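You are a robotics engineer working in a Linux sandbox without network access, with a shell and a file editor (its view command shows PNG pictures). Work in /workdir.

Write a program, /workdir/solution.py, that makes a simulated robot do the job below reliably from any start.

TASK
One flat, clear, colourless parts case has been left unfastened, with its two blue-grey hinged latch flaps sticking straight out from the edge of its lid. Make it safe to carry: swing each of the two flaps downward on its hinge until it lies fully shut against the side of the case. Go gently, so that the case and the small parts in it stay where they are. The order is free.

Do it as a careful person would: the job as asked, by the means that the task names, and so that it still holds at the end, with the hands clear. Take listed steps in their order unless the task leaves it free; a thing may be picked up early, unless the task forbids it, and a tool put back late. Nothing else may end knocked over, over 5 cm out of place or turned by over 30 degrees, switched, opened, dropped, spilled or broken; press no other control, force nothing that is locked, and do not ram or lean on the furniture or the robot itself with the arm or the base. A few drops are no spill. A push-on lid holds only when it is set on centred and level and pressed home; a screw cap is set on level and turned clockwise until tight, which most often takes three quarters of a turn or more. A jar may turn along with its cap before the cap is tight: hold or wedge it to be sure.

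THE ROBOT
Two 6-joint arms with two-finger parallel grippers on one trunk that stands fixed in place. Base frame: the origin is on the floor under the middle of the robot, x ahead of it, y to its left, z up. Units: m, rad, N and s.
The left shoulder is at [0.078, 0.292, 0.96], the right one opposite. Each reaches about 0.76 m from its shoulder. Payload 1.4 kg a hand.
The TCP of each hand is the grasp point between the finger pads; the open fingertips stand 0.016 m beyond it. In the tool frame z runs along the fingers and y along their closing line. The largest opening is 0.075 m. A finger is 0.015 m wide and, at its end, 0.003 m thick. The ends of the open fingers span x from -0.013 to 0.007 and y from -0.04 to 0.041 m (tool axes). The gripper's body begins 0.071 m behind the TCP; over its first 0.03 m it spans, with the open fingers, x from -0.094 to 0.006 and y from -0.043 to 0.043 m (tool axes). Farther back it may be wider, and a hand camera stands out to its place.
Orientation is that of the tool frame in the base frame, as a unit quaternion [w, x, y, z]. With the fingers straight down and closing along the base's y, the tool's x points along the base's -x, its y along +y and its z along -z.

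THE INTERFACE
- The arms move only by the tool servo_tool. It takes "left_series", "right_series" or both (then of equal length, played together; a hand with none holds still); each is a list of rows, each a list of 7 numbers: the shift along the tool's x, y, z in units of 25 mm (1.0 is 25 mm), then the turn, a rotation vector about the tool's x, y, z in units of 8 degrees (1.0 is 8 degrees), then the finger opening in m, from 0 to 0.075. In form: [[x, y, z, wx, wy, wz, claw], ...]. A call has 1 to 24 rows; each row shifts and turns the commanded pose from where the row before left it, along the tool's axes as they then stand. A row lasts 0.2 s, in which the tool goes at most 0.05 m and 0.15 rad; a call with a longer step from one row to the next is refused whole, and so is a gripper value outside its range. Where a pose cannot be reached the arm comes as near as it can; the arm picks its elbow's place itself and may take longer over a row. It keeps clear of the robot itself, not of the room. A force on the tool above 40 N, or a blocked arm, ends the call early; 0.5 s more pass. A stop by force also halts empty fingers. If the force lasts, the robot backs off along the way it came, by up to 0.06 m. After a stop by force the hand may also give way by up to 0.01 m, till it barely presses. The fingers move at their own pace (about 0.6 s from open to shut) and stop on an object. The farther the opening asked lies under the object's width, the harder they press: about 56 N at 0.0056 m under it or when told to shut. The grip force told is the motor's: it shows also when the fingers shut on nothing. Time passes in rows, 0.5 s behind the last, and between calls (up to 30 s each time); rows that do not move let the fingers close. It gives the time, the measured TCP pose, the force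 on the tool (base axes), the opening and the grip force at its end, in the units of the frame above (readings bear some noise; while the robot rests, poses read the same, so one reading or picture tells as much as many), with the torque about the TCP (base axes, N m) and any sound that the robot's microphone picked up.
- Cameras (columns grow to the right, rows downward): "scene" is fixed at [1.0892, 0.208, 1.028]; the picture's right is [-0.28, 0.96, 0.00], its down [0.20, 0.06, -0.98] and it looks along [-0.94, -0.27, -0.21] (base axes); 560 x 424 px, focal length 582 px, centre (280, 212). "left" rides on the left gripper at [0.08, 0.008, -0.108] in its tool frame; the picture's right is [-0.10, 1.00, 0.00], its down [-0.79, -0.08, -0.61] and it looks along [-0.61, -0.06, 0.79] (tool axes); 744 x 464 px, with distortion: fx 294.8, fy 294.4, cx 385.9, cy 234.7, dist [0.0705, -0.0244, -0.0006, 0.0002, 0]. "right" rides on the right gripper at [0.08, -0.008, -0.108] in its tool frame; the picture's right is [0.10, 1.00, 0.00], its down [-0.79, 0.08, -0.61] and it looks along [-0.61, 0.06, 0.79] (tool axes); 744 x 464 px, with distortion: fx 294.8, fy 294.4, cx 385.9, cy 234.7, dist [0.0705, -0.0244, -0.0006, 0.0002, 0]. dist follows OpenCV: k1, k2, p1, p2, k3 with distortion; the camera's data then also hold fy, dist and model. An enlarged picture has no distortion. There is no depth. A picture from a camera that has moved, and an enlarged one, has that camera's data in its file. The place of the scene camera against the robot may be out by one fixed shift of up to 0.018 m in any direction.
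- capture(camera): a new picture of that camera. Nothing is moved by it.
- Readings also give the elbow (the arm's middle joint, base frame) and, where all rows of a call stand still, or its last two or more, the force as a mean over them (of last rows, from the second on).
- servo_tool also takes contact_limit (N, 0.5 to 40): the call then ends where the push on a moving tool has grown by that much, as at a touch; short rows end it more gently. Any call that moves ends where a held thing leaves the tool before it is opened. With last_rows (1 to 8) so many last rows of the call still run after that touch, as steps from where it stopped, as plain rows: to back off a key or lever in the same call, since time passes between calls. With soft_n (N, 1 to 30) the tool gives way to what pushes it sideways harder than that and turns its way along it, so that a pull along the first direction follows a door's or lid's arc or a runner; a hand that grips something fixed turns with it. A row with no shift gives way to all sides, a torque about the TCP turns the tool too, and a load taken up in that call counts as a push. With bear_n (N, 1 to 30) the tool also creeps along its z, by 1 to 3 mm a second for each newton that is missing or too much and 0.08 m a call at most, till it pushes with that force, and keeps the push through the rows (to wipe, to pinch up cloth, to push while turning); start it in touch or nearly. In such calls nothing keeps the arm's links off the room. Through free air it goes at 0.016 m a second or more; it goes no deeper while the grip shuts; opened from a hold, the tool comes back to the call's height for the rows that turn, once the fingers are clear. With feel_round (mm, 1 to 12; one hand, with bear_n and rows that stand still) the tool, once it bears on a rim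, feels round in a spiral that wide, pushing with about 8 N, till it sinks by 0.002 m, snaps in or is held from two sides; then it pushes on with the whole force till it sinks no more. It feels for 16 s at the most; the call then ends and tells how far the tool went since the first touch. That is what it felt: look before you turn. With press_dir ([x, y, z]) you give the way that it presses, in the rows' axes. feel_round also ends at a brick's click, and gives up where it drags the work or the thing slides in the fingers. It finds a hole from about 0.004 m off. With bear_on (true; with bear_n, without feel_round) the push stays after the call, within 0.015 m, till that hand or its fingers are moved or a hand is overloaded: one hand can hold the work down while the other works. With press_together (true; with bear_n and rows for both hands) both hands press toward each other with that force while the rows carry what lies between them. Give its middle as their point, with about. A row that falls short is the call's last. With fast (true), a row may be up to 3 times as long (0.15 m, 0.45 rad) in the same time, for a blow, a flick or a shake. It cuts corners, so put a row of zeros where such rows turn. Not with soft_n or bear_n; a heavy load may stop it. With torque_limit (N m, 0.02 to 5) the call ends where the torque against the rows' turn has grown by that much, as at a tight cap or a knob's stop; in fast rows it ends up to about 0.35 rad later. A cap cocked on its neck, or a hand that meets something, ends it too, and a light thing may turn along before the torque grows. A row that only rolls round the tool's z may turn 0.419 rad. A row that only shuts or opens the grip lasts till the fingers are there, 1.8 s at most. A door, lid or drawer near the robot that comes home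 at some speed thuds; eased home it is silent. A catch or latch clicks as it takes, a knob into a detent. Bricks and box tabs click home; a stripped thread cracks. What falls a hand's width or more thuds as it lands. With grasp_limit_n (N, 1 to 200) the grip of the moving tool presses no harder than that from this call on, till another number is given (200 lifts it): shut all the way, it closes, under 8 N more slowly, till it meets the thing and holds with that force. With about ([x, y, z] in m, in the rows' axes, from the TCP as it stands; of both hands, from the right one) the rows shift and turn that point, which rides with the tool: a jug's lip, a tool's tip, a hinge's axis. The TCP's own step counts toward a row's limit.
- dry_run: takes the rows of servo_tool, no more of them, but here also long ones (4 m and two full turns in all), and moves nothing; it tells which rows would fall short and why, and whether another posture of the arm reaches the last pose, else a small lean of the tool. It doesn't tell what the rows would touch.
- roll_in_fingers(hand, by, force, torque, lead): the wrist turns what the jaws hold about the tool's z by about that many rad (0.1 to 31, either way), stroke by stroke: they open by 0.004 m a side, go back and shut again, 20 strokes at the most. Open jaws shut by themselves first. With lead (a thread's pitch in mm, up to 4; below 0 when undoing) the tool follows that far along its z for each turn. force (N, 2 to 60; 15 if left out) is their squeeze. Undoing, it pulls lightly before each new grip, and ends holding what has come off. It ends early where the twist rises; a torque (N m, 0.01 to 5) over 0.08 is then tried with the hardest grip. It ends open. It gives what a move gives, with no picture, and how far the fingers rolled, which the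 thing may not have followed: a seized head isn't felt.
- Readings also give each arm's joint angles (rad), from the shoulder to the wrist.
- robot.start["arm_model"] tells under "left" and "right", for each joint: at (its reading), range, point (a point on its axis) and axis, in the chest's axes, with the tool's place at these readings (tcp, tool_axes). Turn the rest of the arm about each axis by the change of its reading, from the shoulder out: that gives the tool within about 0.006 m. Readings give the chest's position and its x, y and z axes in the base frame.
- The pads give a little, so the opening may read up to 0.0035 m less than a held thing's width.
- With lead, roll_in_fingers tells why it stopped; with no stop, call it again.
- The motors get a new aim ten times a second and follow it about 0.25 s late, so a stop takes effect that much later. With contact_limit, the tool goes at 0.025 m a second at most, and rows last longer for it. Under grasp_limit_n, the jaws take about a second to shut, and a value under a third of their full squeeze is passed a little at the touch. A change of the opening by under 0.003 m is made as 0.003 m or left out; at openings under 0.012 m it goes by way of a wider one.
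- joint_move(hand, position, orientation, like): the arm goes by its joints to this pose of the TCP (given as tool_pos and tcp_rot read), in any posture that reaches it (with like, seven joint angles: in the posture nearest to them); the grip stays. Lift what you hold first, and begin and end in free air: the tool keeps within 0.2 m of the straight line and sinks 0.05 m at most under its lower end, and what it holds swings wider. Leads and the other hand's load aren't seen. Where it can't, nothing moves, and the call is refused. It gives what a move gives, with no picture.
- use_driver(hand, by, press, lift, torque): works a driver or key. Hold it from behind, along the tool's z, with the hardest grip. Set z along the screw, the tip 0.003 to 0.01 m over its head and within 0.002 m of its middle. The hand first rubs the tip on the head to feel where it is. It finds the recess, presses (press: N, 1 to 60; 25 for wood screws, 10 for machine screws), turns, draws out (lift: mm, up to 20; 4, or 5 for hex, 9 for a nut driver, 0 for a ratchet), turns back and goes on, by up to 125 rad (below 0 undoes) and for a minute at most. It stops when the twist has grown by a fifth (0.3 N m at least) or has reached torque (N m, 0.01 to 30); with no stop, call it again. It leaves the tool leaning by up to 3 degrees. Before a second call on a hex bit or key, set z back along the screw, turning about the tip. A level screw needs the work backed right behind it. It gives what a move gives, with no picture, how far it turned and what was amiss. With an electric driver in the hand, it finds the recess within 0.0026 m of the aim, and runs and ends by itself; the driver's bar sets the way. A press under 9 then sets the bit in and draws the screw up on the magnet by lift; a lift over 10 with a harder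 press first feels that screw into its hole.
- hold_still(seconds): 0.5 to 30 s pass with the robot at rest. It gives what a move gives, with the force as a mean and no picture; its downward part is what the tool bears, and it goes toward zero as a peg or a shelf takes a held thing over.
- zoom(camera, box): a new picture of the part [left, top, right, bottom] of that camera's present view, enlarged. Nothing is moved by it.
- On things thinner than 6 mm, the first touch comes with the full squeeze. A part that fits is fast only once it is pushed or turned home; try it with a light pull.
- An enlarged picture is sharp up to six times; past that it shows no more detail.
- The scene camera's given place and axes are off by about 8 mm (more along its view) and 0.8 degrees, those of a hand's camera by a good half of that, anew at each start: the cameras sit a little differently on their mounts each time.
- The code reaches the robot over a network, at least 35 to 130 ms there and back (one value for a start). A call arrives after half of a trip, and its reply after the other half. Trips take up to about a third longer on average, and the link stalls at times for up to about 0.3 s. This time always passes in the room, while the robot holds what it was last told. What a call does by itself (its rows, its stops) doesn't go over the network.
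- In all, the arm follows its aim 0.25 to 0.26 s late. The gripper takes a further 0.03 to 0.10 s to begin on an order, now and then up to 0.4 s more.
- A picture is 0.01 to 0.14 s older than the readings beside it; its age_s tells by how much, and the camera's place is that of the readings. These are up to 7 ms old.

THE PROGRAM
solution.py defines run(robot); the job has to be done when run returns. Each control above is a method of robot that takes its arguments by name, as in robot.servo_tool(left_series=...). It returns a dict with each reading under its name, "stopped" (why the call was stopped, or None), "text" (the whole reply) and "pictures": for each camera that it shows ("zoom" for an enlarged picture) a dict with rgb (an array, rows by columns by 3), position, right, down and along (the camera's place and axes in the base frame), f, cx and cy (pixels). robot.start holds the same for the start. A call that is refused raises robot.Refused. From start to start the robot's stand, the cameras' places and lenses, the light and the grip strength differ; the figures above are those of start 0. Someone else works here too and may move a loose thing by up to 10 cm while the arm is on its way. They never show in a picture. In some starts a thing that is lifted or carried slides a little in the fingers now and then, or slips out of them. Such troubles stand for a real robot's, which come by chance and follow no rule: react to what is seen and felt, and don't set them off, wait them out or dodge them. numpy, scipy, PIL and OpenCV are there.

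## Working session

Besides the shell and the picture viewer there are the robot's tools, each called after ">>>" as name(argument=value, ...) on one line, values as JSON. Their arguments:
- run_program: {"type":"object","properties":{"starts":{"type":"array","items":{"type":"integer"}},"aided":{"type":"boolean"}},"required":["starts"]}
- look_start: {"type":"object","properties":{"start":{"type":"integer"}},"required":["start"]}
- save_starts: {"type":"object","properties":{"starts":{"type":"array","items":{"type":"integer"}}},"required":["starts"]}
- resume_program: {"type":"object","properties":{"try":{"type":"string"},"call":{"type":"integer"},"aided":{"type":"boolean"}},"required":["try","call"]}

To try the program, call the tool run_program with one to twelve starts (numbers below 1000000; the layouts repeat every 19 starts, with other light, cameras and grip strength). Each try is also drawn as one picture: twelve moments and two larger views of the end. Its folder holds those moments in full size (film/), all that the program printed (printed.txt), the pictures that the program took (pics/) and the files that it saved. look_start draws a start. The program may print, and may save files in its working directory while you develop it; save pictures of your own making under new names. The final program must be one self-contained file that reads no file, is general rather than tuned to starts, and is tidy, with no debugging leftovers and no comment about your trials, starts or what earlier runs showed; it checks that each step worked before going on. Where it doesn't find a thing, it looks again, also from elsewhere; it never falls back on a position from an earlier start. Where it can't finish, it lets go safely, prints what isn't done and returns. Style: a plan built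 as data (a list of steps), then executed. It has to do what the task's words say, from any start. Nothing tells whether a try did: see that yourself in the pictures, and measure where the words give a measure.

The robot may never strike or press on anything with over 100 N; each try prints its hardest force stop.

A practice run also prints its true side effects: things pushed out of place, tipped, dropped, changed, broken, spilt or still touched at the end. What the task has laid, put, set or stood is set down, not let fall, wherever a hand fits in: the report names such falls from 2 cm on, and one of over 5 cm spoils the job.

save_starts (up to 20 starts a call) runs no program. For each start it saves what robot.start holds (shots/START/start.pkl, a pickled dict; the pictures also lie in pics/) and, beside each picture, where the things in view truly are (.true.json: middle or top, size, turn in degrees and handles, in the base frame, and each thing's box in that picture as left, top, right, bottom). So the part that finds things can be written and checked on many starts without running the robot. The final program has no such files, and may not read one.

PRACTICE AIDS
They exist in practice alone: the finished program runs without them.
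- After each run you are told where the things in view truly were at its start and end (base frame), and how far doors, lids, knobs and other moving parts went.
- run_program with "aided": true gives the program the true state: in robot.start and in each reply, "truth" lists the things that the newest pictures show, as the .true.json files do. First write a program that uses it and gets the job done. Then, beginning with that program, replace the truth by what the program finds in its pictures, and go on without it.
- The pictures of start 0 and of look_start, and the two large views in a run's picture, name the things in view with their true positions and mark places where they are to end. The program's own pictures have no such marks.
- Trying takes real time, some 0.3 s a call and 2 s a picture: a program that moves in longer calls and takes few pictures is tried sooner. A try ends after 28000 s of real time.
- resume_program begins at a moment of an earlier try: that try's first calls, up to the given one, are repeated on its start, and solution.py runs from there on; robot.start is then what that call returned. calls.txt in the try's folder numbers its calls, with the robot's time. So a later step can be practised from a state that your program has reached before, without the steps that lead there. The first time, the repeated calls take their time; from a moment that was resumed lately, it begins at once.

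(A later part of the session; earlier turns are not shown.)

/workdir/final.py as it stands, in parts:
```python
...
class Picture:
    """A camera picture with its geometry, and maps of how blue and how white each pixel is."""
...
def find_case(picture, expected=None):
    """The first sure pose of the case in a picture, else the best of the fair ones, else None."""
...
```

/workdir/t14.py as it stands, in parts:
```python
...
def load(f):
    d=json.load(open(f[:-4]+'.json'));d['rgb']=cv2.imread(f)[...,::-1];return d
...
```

>>> run_program(starts=[6001,6002,6003,6004,6005,6006,6007,6008,6009,6010,6011,6012])

```text
start 6001: the program ran to its end; ended at 90 s after 85 calls; force stops 0; side effects: none; picture: runs/030_start6001/film.png
truly, at the start (base frame, m): upper clear parts case left latch middle [0.676, 0.08, 0.797], turned to 90.0 degrees (shut 0.0, open 90.0); upper clear parts case right latch middle [0.676, -0.081, 0.797], turned to 90.0 degrees (shut 0.0, open 90.0)
truly, at the end (base frame, m): upper clear parts case left latch middle [0.683, 0.08, 0.783], turned to 0.0 degrees (shut 0.0, open 90.0); upper clear parts case right latch middle [0.683, -0.081, 0.783], turned to 0.1 degrees (shut 0.0, open 90.0); brass pinion middle [0.723, -0.115, 0.757], turned -98.0 degrees; wheel hex middle [0.725, 0.116, 0.756], turned -105.0 degrees; brass pinion middle [0.725, -0.083, 0.757], turned -71.0 degrees; wheel hex middle [0.723, 0.084, 0.756], turned -113.0 degrees; brass pinion middle [0.749, -0.1, 0.757], turned -97.0 degrees; wheel hex middle [0.749, 0.099, 0.756], turned -104.0 degrees; wheel hex middle [0.723, -0.015, 0.756], turned -80.0 degrees; wheel hex middle [0.725, 0.017, 0.756], turned -96.0 degrees
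truly, parts that move: upper clear parts case left latch turns from 0 (shut) to 90 (open) degrees: 90 at the start, 0 to 90 on the way, 0 at the end; upper clear parts case right latch turns from 0 (shut) to 90 (open) degrees: 90 at the start, 0.1 to 90 on the way, 0.1 at the end; upper clear parts case lid turns from 0 (shut) to 115 (open) degrees: -0 at the start, -0 to -0 on the way, -0 at the end; servo spline turns from -60 (shut) to 60 (open) degrees: -0 at the start, -0 to -0 on the way, -0 at the end
Both flaps are shut.

start 6002: the program ran to its end; ended at 81 s after 76 calls; force stops 0; side effects: none; picture: runs/030_start6002/film.png
truly, at the start (base frame, m): upper clear parts case left latch middle [0.676, 0.08, 0.797], turned to 90.0 degrees (shut 0.0, open 90.0); upper clear parts case right latch middle [0.676, -0.081, 0.797], turned to 90.0 degrees (shut 0.0, open 90.0); brass pinion middle [0.723, -0.115, 0.757], turned -98.0 degrees; brass pinion middle [0.725, -0.083, 0.757], turned -71.0 degrees; wheel hex middle [0.723, -0.015, 0.756], turned -80.0 degrees; brass pinion middle [0.749, -0.1, 0.757], turned -97.0 degrees; wheel hex middle [0.725, 0.017, 0.756], turned -96.0 degrees; wheel hex middle [0.749, 0.0, 0.756], turned -98.0 degrees; wheel hex middle [0.723, 0.084, 0.756], turned -113.0 degrees; upper clear parts case lid middle [0.78, 0.0, 0.794], turned to -0.0 degrees (shut 0.0, open 115.0)
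truly, at the end (base frame, m): upper clear parts case left latch middle [0.683, 0.08, 0.783], turned to 0.0 degrees (shut 0.0, open 90.0); upper clear parts case right latch middle [0.683, -0.081, 0.783], turned to -0.0 degrees (shut 0.0, open 90.0); brass pinion middle [0.723, -0.115, 0.757], turned -98.0 degrees; wheel hex middle [0.725, 0.116, 0.756], turned -105.0 degrees; wheel hex middle [0.723, 0.084, 0.756], turned -113.0 degrees; brass pinion middle [0.725, -0.083, 0.757], turned -71.0 degrees; brass pinion middle [0.749, -0.1, 0.757], turned -97.0 degrees; wheel hex middle [0.749, 0.099, 0.756], turned -104.0 degrees; wheel hex middle [0.723, -0.015, 0.756], turned -80.0 degrees; wheel hex middle [0.725, 0.017, 0.756], turned -96.0 degrees
truly, parts that move: upper clear parts case left latch turns from 0 (shut) to 90 (open) degrees: 90 at the start, 0 to 90 on the way, 0 at the end; upper clear parts case right latch turns from 0 (shut) to 90 (open) degrees: 90 at the start, -0 to 90 on the way, -0 at the end; upper clear parts case lid turns from 0 (shut) to 115 (open) degrees: -0 at the start, -0 to -0 on the way, -0 at the end; servo spline turns from -60 (shut) to 60 (open) degrees: -0 at the start, -0 to -0 on the way, -0 at the end
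Both flaps are shut.

start 6003: the program ran to its end; ended at 79 s after 85 calls; force stops 0; side effects: none; picture: runs/030_start6003/film.png
truly, at the start (base frame, m): upper clear parts case left latch middle [0.676, 0.08, 0.797], turned to 90.0 degrees (shut 0.0, open 90.0); upper clear parts case right latch middle [0.676, -0.081, 0.797], turned to 90.0 degrees (shut 0.0, open 90.0)
truly, at the end (base frame, m): upper clear parts case left latch middle [0.683, 0.08, 0.783], turned to 0.0 degrees (shut 0.0, open 90.0); upper clear parts case right latch middle [0.683, -0.081, 0.783], turned to -0.0 degrees (shut 0.0, open 90.0); brass pinion middle [0.723, -0.115, 0.757], turned -98.0 degrees; wheel hex middle [0.725, 0.116, 0.756], turned -105.0 degrees; brass pinion middle [0.725, -0.083, 0.757], turned -71.0 degrees; wheel hex middle [0.723, 0.084, 0.756], turned -113.0 degrees; brass pinion middle [0.749, -0.1, 0.757], turned -97.0 degrees; wheel hex middle [0.749, 0.099, 0.756], turned -104.0 degrees; wheel hex middle [0.723, -0.015, 0.756], turned -80.0 degrees; wheel hex middle [0.725, 0.017, 0.756], turned -96.0 degrees
truly, parts that move: upper clear parts case left latch turns from 0 (shut) to 90 (open) degrees: 90 at the start, 0 to 90 on the way, 0 at the end; upper clear parts case right latch turns from 0 (shut) to 90 (open) degrees: 90 at the start, -0 to 90 on the way, -0 at the end; upper clear parts case lid turns from 0 (shut) to 115 (open) degrees: -0 at the start, -0 to -0 on the way, -0 at the end
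Both flaps are shut.

start 6004: the program ran to its end; ended at 77 s after 78 calls; force stops 0; side effects: none; picture: runs/030_start6004/film.png
truly, at the start (base frame, m): upper clear parts case left latch middle [0.626, 0.13, 0.797], turned to 90.0 degrees (shut 0.0, open 90.0); upper clear parts case right latch middle [0.626, -0.031, 0.797], turned to 90.0 degrees (shut 0.0, open 90.0); brass pinion middle [0.673, -0.065, 0.757], turned -98.0 degrees; brass pinion middle [0.675, -0.033, 0.757], turned -71.0 degrees
truly, at the end (base frame, m): upper clear parts case left latch middle [0.633, 0.13, 0.783], turned to 0.0 degrees (shut 0.0, open 90.0); upper clear parts case right latch middle [0.633, -0.031, 0.783], turned to 0.1 degrees (shut 0.0, open 90.0); wheel hex middle [0.675, 0.166, 0.756], turned -105.0 degrees; wheel hex middle [0.673, 0.134, 0.756], turned -113.0 degrees; wheel hex middle [0.699, 0.149, 0.756], turned -104.0 degrees; brass pinion middle [0.673, -0.065, 0.757], turned -98.0 degrees; wheel hex middle [0.675, 0.067, 0.756], turned -96.0 degrees; brass pinion middle [0.675, -0.033, 0.757], turned -71.0 degrees; wheel hex middle [0.673, 0.035, 0.756], turned -80.0 degrees; brass pinion middle [0.699, -0.05, 0.757], turned -97.0 degrees; wheel hex middle [0.699, 0.05, 0.756], turned -98.0 degrees; upper clear parts case lid middle [0.73, 0.05, 0.794], turned to -0.0 degrees (shut 0.0, open 115.0); upper clear parts case middle [0.728, 0.05, 0.77], turned -90.0 degrees; cream spur gear middle [0.772, 0.149, 0.757], turned -90.0 degrees; rod end middle [0.767, 0.067, 0.755], turned -94.0 degrees
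truly, parts that move: upper clear parts case left latch turns from 0 (shut) to 90 (open) degrees: 90 at the start, 0 to 90 on the way, 0 at the end; upper clear parts case right latch turns from 0 (shut) to 90 (open) degrees: 90 at the start, 0.1 to 90 on the way, 0.1 at the end; upper clear parts case lid turns from 0 (shut) to 115 (open) degrees: -0 at the start, -0 to -0 on the way, -0 at the end; brake knob turns from -120 (shut) to 120 (open) degrees: -0 at the start, -0 to -0 on the way, -0 at the end; steering rate knob turns from -120 (shut) to 120 (open) degrees: -0 at the start, -0 to -0 on the way, -0 at the end; servo spline turns from -60 (shut) to 60 (open) degrees: -0 at the start, -0 to -0 on the way, -0 at the end
Both flaps are shut.

start 6005: the program ran to its end; ended at 78 s after 79 calls; force stops 0; side effects: none; picture: runs/030_start6005/film.png
truly, at the start (base frame, m): upper clear parts case left latch middle [0.626, 0.08, 0.797], turned to 90.0 degrees (shut 0.0, open 90.0); upper clear parts case right latch middle [0.626, -0.081, 0.797], turned to 90.0 degrees (shut 0.0, open 90.0); brass pinion middle [0.673, -0.115, 0.757], turned -98.0 degrees; wheel hex middle [0.673, 0.084, 0.756], turned -113.0 degrees; wheel hex middle [0.675, 0.116, 0.756], turned -105.0 degrees; brass pinion middle [0.675, -0.083, 0.757], turned -71.0 degrees; wheel hex middle [0.675, 0.017, 0.756], turned -96.0 degrees
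truly, at the end (base frame, m): upper clear parts case left latch middle [0.633, 0.08, 0.783], turned to -0.0 degrees (shut 0.0, open 90.0); upper clear parts case right latch middle [0.633, -0.081, 0.783], turned to 0.1 degrees (shut 0.0, open 90.0); brass pinion middle [0.673, -0.115, 0.757], turned -98.0 degrees; wheel hex middle [0.675, 0.116, 0.756], turned -105.0 degrees; brass pinion middle [0.675, -0.083, 0.757], turned -71.0 degrees; wheel hex middle [0.673, 0.084, 0.756], turned -113.0 degrees; brass pinion middle [0.699, -0.1, 0.757], turned -97.0 degrees; wheel hex middle [0.699, 0.099, 0.756], turned -104.0 degrees; wheel hex middle [0.673, -0.015, 0.756], turned -80.0 degrees; wheel hex middle [0.675, 0.017, 0.756], turned -96.0 degrees; wheel hex middle [0.699, 0.0, 0.756], turned -98.0 degrees; upper clear parts case lid middle [0.73, 0.0, 0.794], turned to -0.0 degrees (shut 0.0, open 115.0); cream spur gear middle [0.772, -0.1, 0.757], turned -90.0 degrees; cream spur gear middle [0.772, 0.099, 0.757], turned -90.0 degrees; upper clear parts case middle [0.728, 0.0, 0.77], turned -90.0 degrees
truly, parts that move: upper clear parts case left latch turns from 0 (shut) to 90 (open) degrees: 90 at the start, -0 to 90 on the way, -0 at the end; upper clear parts case right latch turns from 0 (shut) to 90 (open) degrees: 90 at the start, 0.1 to 90 on the way, 0.1 at the end; upper clear parts case lid turns from 0 (shut) to 115 (open) degrees: -0 at the start, -0 to -0 on the way, -0 at the end; servo spline turns from -60 (shut) to 60 (open) degrees: -0 at the start, -0 to -0 on the way, -0 at the end
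Both flaps are shut.

start 6006: the program ran to its end; ended at 77 s after 81 calls; force stops 0; side effects: none; picture: runs/030_start6006/film.png
truly, at the start (base frame, m): upper clear parts case left latch middle [0.676, 0.03, 0.797], turned to 90.0 degrees (shut 0.0, open 90.0); upper clear parts case right latch middle [0.676, -0.131, 0.797], turned to 90.0 degrees (shut 0.0, open 90.0); wheel hex middle [0.725, 0.066, 0.756], turned -105.0 degrees; wheel hex middle [0.723, 0.034, 0.756], turned -113.0 degrees
truly, at the end (base frame, m): upper clear parts case left latch middle [0.683, 0.03, 0.783], turned to 0.0 degrees (shut 0.0, open 90.0); upper clear parts case right latch middle [0.683, -0.131, 0.783], turned to 0.1 degrees (shut 0.0, open 90.0); brass pinion middle [0.723, -0.165, 0.757], turned -98.0 degrees; brass pinion middle [0.725, -0.133, 0.757], turned -71.0 degrees; brass pinion middle [0.749, -0.15, 0.757], turned -97.0 degrees; wheel hex middle [0.723, -0.065, 0.756], turned -80.0 degrees; wheel hex middle [0.725, 0.066, 0.756], turned -105.0 degrees; wheel hex middle [0.725, -0.033, 0.756], turned -96.0 degrees; wheel hex middle [0.723, 0.034, 0.756], turned -113.0 degrees; wheel hex middle [0.749, -0.05, 0.756], turned -98.0 degrees; wheel hex middle [0.749, 0.049, 0.756], turned -104.0 degrees; upper clear parts case lid middle [0.78, -0.05, 0.794], turned to -0.0 degrees (shut 0.0, open 115.0)
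truly, parts that move: upper clear parts case left latch turns from 0 (shut) to 90 (open) degrees: 90 at the start, 0 to 90 on the way, 0 at the end; upper clear parts case right latch turns from 0 (shut) to 90 (open) degrees: 90 at the start, 0.1 to 90 on the way, 0.1 at the end; upper clear parts case lid turns from 0 (shut) to 115 (open) degrees: -0 at the start, -0 to -0 on the way, -0 at the end; servo spline turns from -60 (shut) to 60 (open) degrees: -0 at the start, -0 to -0 on the way, -0 at the end
Both flaps are shut.

start 6007: the program ran to its end; ended at 80 s after 78 calls; force stops 0; side effects: none; picture: runs/030_start6007/film.png
truly, at the start (base frame, m): upper clear parts case left latch middle [0.676, 0.08, 0.797], turned to 90.0 degrees (shut 0.0, open 90.0); upper clear parts case right latch middle [0.676, -0.081, 0.797], turned to 90.0 degrees (shut 0.0, open 90.0); brass pinion middle [0.723, -0.115, 0.757], turned -98.0 degrees; brass pinion middle [0.725, -0.083, 0.757], turned -71.0 degrees; brass pinion middle [0.749, -0.1, 0.757], turned -97.0 degrees; wheel hex middle [0.723, -0.015, 0.756], turned -80.0 degrees
truly, at the end (base frame, m): upper clear parts case left latch middle [0.683, 0.08, 0.783], turned to -0.0 degrees (shut 0.0, open 90.0); upper clear parts case right latch middle [0.683, -0.081, 0.783], turned to -0.0 degrees (shut 0.0, open 90.0); brass pinion middle [0.723, -0.115, 0.757], turned -98.0 degrees; wheel hex middle [0.725, 0.116, 0.756], turned -105.0 degrees; brass pinion middle [0.725, -0.083, 0.757], turned -71.0 degrees; wheel hex middle [0.723, 0.084, 0.756], turned -113.0 degrees; brass pinion middle [0.749, -0.1, 0.757], turned -97.0 degrees; wheel hex middle [0.749, 0.099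, 0.756], turned -104.0 degrees; wheel hex middle [0.723, -0.015, 0.756], turned -80.0 degrees; wheel hex middle [0.725, 0.017, 0.756], turned -96.0 degrees
truly, parts that move: upper clear parts case left latch turns from 0 (shut) to 90 (open) degrees: 90 at the start, -0 to 90 on the way, -0 at the end; upper clear parts case right latch turns from 0 (shut) to 90 (open) degrees: 90 at the start, -0 to 90 on the way, -0 at the end; upper clear parts case lid turns from 0 (shut) to 115 (open) degrees: -0 at the start, -0 to -0 on the way, -0 at the end; servo spline turns from -60 (shut) to 60 (open) degrees: -0 at the start, -0 to -0 on the way, -0 at the end
Both flaps are shut.

start 6008: the program ran to its end; ended at 81 s after 85 calls; force stops 0; side effects: none; picture: runs/030_start6008/film.png
truly, at the start (base frame, m): upper clear parts case left latch middle [0.626, 0.13, 0.797], turned to 90.0 degrees (shut 0.0, open 90.0); upper clear parts case right latch middle [0.626, -0.031, 0.797], turned to 90.0 degrees (shut 0.0, open 90.0); brass pinion middle [0.673, -0.065, 0.757], turned -98.0 degrees; brass pinion middle [0.675, -0.033, 0.757], turned -71.0 degrees; wheel hex middle [0.673, 0.035, 0.756], turned -80.0 degrees; brass pinion middle [0.699, -0.05, 0.757], turned -97.0 degrees; wheel hex middle [0.675, 0.067, 0.756], turned -96.0 degrees; wheel hex middle [0.673, 0.134, 0.756], turned -113.0 degrees; wheel hex middle [0.675, 0.166, 0.756], turned -105.0 degrees
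truly, at the end (base frame, m): upper clear parts case left latch middle [0.633, 0.13, 0.783], turned to 0.0 degrees (shut 0.0, open 90.0); upper clear parts case right latch middle [0.633, -0.031, 0.783], turned to 0.1 degrees (shut 0.0, open 90.0); wheel hex middle [0.675, 0.166, 0.756], turned -105.0 degrees; wheel hex middle [0.673, 0.134, 0.756], turned -113.0 degrees; wheel hex middle [0.699, 0.149, 0.756], turned -104.0 degrees; brass pinion middle [0.673, -0.065, 0.757], turned -98.0 degrees; wheel hex middle [0.675, 0.067, 0.756], turned -96.0 degrees; wheel hex middle [0.673, 0.035, 0.756], turned -80.0 degrees; brass pinion middle [0.675, -0.033, 0.757], turned -71.0 degrees; brass pinion middle [0.699, -0.05, 0.757], turned -97.0 degrees; wheel hex middle [0.699, 0.05, 0.756], turned -98.0 degrees; upper clear parts case lid middle [0.73, 0.05, 0.794], turned to -0.0 degrees (shut 0.0, open 115.0); upper clear parts case middle [0.728, 0.05, 0.77], turned -90.0 degrees; cream spur gear middle [0.772, 0.149, 0.757], turned -90.0 degrees; rod end middle [0.767, 0.067, 0.755], turned -94.0 degrees
truly, parts that move: upper clear parts case left latch turns from 0 (shut) to 90 (open) degrees: 90 at the start, 0 to 90 on the way, 0 at the end; upper clear parts case right latch turns from 0 (shut) to 90 (open) degrees: 90 at the start, 0.1 to 90 on the way, 0.1 at the end; upper clear parts case lid turns from 0 (shut) to 115 (open) degrees: -0 at the start, -0 to -0 on the way, -0 at the end; servo spline turns from -60 (shut) to 60 (open) degrees: -0 at the start, -0 to -0 on the way, -0 at the end
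Both flaps are shut.

start 6009: the program ran to its end; ended at 76 s after 83 calls; force stops 0; side effects: none; picture: runs/030_start6009/film.png
truly, at the start (base frame, m): upper clear parts case left latch middle [0.626, 0.08, 0.797], turned to 90.0 degrees (shut 0.0, open 90.0); upper clear parts case right latch middle [0.626, -0.081, 0.797], turned to 90.0 degrees (shut 0.0, open 90.0); wheel hex middle [0.675, 0.116, 0.756], turned -105.0 degrees; wheel hex middle [0.673, 0.084, 0.756], turned -113.0 degrees; wheel hex middle [0.675, 0.017, 0.756], turned -96.0 degrees
truly, at the end (base frame, m): upper clear parts case left latch middle [0.633, 0.08, 0.783], turned to 0.0 degrees (shut 0.0, open 90.0); upper clear parts case right latch middle [0.633, -0.081, 0.783], turned to 0.1 degrees (shut 0.0, open 90.0); brass pinion middle [0.673, -0.115, 0.757], turned -98.0 degrees; wheel hex middle [0.675, 0.116, 0.756], turned -105.0 degrees; wheel hex middle [0.673, 0.084, 0.756], turned -113.0 degrees; brass pinion middle [0.675, -0.083, 0.757], turned -71.0 degrees; brass pinion middle [0.699, -0.1, 0.757], turned -97.0 degrees; wheel hex middle [0.699, 0.099, 0.756], turned -104.0 degrees; wheel hex middle [0.673, -0.015, 0.756], turned -80.0 degrees; wheel hex middle [0.675, 0.017, 0.756], turned -96.0 degrees; wheel hex middle [0.699, 0.0, 0.756], turned -98.0 degrees; upper clear parts case lid middle [0.73, 0.0, 0.794], turned to -0.0 degrees (shut 0.0, open 115.0); cream spur gear middle [0.772, -0.1, 0.757], turned -90.0 degrees; cream spur gear middle [0.772, 0.099, 0.757], turned -90.0 degrees; upper clear parts case middle [0.728, 0.0, 0.77], turned -90.0 degrees
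truly, parts that move: upper clear parts case left latch turns from 0 (shut) to 90 (open) degrees: 90 at the start, 0 to 90 on the way, 0 at the end; upper clear parts case right latch turns from 0 (shut) to 90 (open) degrees: 90 at the start, 0.1 to 90 on the way, 0.1 at the end; upper clear parts case lid turns from 0 (shut) to 115 (open) degrees: -0 at the start, -0 to -0 on the way, -0 at the end; servo spline turns from -60 (shut) to 60 (open) degrees: -0 at the start, -0 to -0 on the way, -0 at the end
Both flaps are shut.

start 6010: the program ran to its end; ended at 102 s after 112 calls; force stops 0; side effects: none; picture: runs/030_start6010/film.png
truly, at the start (base frame, m): upper clear parts case left latch middle [0.676, 0.03, 0.797], turned to 90.0 degrees (shut 0.0, open 90.0); upper clear parts case right latch middle [0.676, -0.131, 0.797], turned to 90.0 degrees (shut 0.0, open 90.0)
truly, at the end (base frame, m): upper clear parts case left latch middle [0.683, 0.03, 0.783], turned to 0.0 degrees (shut 0.0, open 90.0); upper clear parts case right latch middle [0.683, -0.131, 0.783], turned to 0.1 degrees (shut 0.0, open 90.0); brass pinion middle [0.723, -0.165, 0.757], turned -98.0 degrees; brass pinion middle [0.725, -0.133, 0.757], turned -71.0 degrees; brass pinion middle [0.749, -0.15, 0.757], turned -97.0 degrees; wheel hex middle [0.723, -0.065, 0.756], turned -80.0 degrees; wheel hex middle [0.725, 0.066, 0.756], turned -105.0 degrees; wheel hex middle [0.723, 0.034, 0.756], turned -113.0 degrees; wheel hex middle [0.725, -0.033, 0.756], turned -96.0 degrees; wheel hex middle [0.749, -0.05, 0.756], turned -98.0 degrees; wheel hex middle [0.749, 0.049, 0.756], turned -104.0 degrees; upper clear parts case lid middle [0.78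, -0.05, 0.794], turned to -0.0 degrees (shut 0.0, open 115.0)
truly, parts that move: upper clear parts case left latch turns from 0 (shut) to 90 (open) degrees: 90 at the start, 0 to 90 on the way, 0 at the end; upper clear parts case right latch turns from 0 (shut) to 90 (open) degrees: 90 at the start, 0.1 to 90 on the way, 0.1 at the end; upper clear parts case lid turns from 0 (shut) to 115 (open) degrees: -0 at the start, -0 to -0 on the way, -0 at the end; servo spline turns from -60 (shut) to 60 (open) degrees: -0 at the start, -0 to -0 on the way, -0 at the end
Both flaps are shut.

start 6011: the program ran to its end; ended at 81 s after 81 calls; force stops 0; side effects: none; picture: runs/030_start6011/film.png
truly, at the start (base frame, m): upper clear parts case left latch middle [0.676, 0.08, 0.797], turned to 90.0 degrees (shut 0.0, open 90.0); upper clear parts case right latch middle [0.676, -0.08, 0.797], turned to 90.0 degrees (shut 0.0, open 90.0)
truly, at the end (base frame, m): upper clear parts case left latch middle [0.683, 0.08, 0.783], turned to 0.0 degrees (shut 0.0, open 90.0); upper clear parts case right latch middle [0.683, -0.08, 0.783], turned to 0.1 degrees (shut 0.0, open 90.0); brass pinion middle [0.723, -0.114, 0.757], turned -98.0 degrees; wheel hex middle [0.725, 0.116, 0.756], turned -105.0 degrees; brass pinion middle [0.725, -0.082, 0.757], turned -71.0 degrees; wheel hex middle [0.723, 0.084, 0.756], turned -113.0 degrees; brass pinion middle [0.749, -0.099, 0.757], turned -97.0 degrees; wheel hex middle [0.749, 0.099, 0.756], turned -104.0 degrees; wheel hex middle [0.723, -0.015, 0.756], turned -80.0 degrees; wheel hex middle [0.725, 0.017, 0.756], turned -96.0 degrees
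truly, parts that move: upper clear parts case left latch turns from 0 (shut) to 90 (open) degrees: 90 at the start, 0 to 90 on the way, 0 at the end; upper clear parts case right latch turns from 0 (shut) to 90 (open) degrees: 90 at the start, 0.1 to 90 on the way, 0.1 at the end; upper clear parts case lid turns from 0 (shut) to 115 (open) degrees: -0 at the start, -0 to -0 on the way, -0 at the end; servo spline turns from -60 (shut) to 60 (open) degrees: -0 at the start, -0 to -0 on the way, -0 at the end
Both flaps are shut.

start 6012: the program ran to its end; ended at 80 s after 81 calls; force stops 0; side effects: none; picture: runs/030_start6012/film.png
truly, at the start (base frame, m): upper clear parts case left latch middle [0.626, 0.13, 0.797], turned to 90.0 degrees (shut 0.0, open 90.0); upper clear parts case right latch middle [0.626, -0.031, 0.797], turned to 90.0 degrees (shut 0.0, open 90.0); brass pinion middle [0.673, -0.065, 0.757], turned -98.0 degrees; brass pinion middle [0.675, -0.033, 0.757], turned -71.0 degrees; wheel hex middle [0.673, 0.035, 0.756], turned -80.0 degrees; brass pinion middle [0.699, -0.05, 0.757], turned -97.0 degrees; wheel hex middle [0.675, 0.067, 0.756], turned -96.0 degrees
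truly, at the end (base frame, m): upper clear parts case left latch middle [0.633, 0.13, 0.783], turned to 0.0 degrees (shut 0.0, open 90.0); upper clear parts case right latch middle [0.633, -0.031, 0.783], turned to 0.1 degrees (shut 0.0, open 90.0); wheel hex middle [0.675, 0.166, 0.756], turned -105.0 degrees; wheel hex middle [0.673, 0.134, 0.756], turned -113.0 degrees; wheel hex middle [0.699, 0.149, 0.756], turned -104.0 degrees; wheel hex middle [0.675, 0.067, 0.756], turned -96.0 degrees; brass pinion middle [0.673, -0.065, 0.757], turned -97.0 degrees; wheel hex middle [0.673, 0.035, 0.756], turned -80.0 degrees; brass pinion middle [0.675, -0.033, 0.757], turned -71.0 degrees; wheel hex middle [0.699, 0.05, 0.756], turned -98.0 degrees; brass pinion middle [0.699, -0.05, 0.757], turned -97.0 degrees; upper clear parts case lid middle [0.73, 0.05, 0.794], turned to -0.0 degrees (shut 0.0, open 115.0); upper clear parts case middle [0.729, 0.05, 0.77], turned -90.0 degrees; cream spur gear middle [0.772, 0.149, 0.757], turned -90.0 degrees; rod end middle [0.768, 0.067, 0.755], turned -94.0 degrees
truly, parts that move: upper clear parts case left latch turns from 0 (shut) to 90 (open) degrees: 90 at the start, 0 to 90 on the way, 0 at the end; upper clear parts case right latch turns from 0 (shut) to 90 (open) degrees: 90 at the start, 0.1 to 90 on the way, 0.1 at the end; upper clear parts case lid turns from 0 (shut) to 115 (open) degrees: -0 at the start, -0 to -0 on the way, -0 at the end; brake knob turns from -120 (shut) to 120 (open) degrees: -0 at the start, -0 to -0 on the way, -0 at the end; servo spline turns from -60 (shut) to 60 (open) degrees: -0 at the start, -0 to -0 on the way, -0 at the end
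Both flaps are shut.
```

```bash
cd /workdir && awk '{print $4}' runs/030_start6010/calls.txt | uniq -c | awk '{printf "%s×%s ",$1,substr($2,1,3)}'; echo; python - <<'E'
import glob,json,cv2,numpy as np
from final import *
for f in sorted(glob.glob('runs/030_start6010/pics/*t.png'))[2:]:
    d=json.load(open(f[:-4]+'.json'));d['rgb']=cv2.imread(f)[...,::-1];c=find_case(Picture(d))
    print(f[-13:],None if c is None else (np.degrees(c.angles).round(),c.ajar))
E
```

```text
1×ser 1×zoo 1×ser 1×zoo 2×ser 1×zoo 1×ser 1×zoo 1×ser 1×cap 1×dry 2×ser 1×cap 1×dry 1×ser 1×cap 25×ser 1×dry 1×ser 1×cap 1×dry 2×ser 1×cap 1×dry 1×ser 1×cap 25×ser 1×dry 1×ser 1×cap 1×dry 1×ser 1×cap 21×ser 1×dry 1×ser 1×cap 1×ser 1×cap 2×ser 
013_right.png (array([88., 76.]), False)
/018_left.png (array([91., 90.]), False)
/021_left.png (array([90., 89.]), False)
/053_left.png (array([-2., 90.]), False)
058_right.png (array([ 1., 91.]), False)
062_right.png (array([ 1., 90.]), False)
094_right.png (array([ 0., 15.]), False)
097_right.png (array([ 0., 13.]), False)
124_right.png (array([ 0., -1.]), False)
127_right.png (array([-0.,  0.]), False)
```

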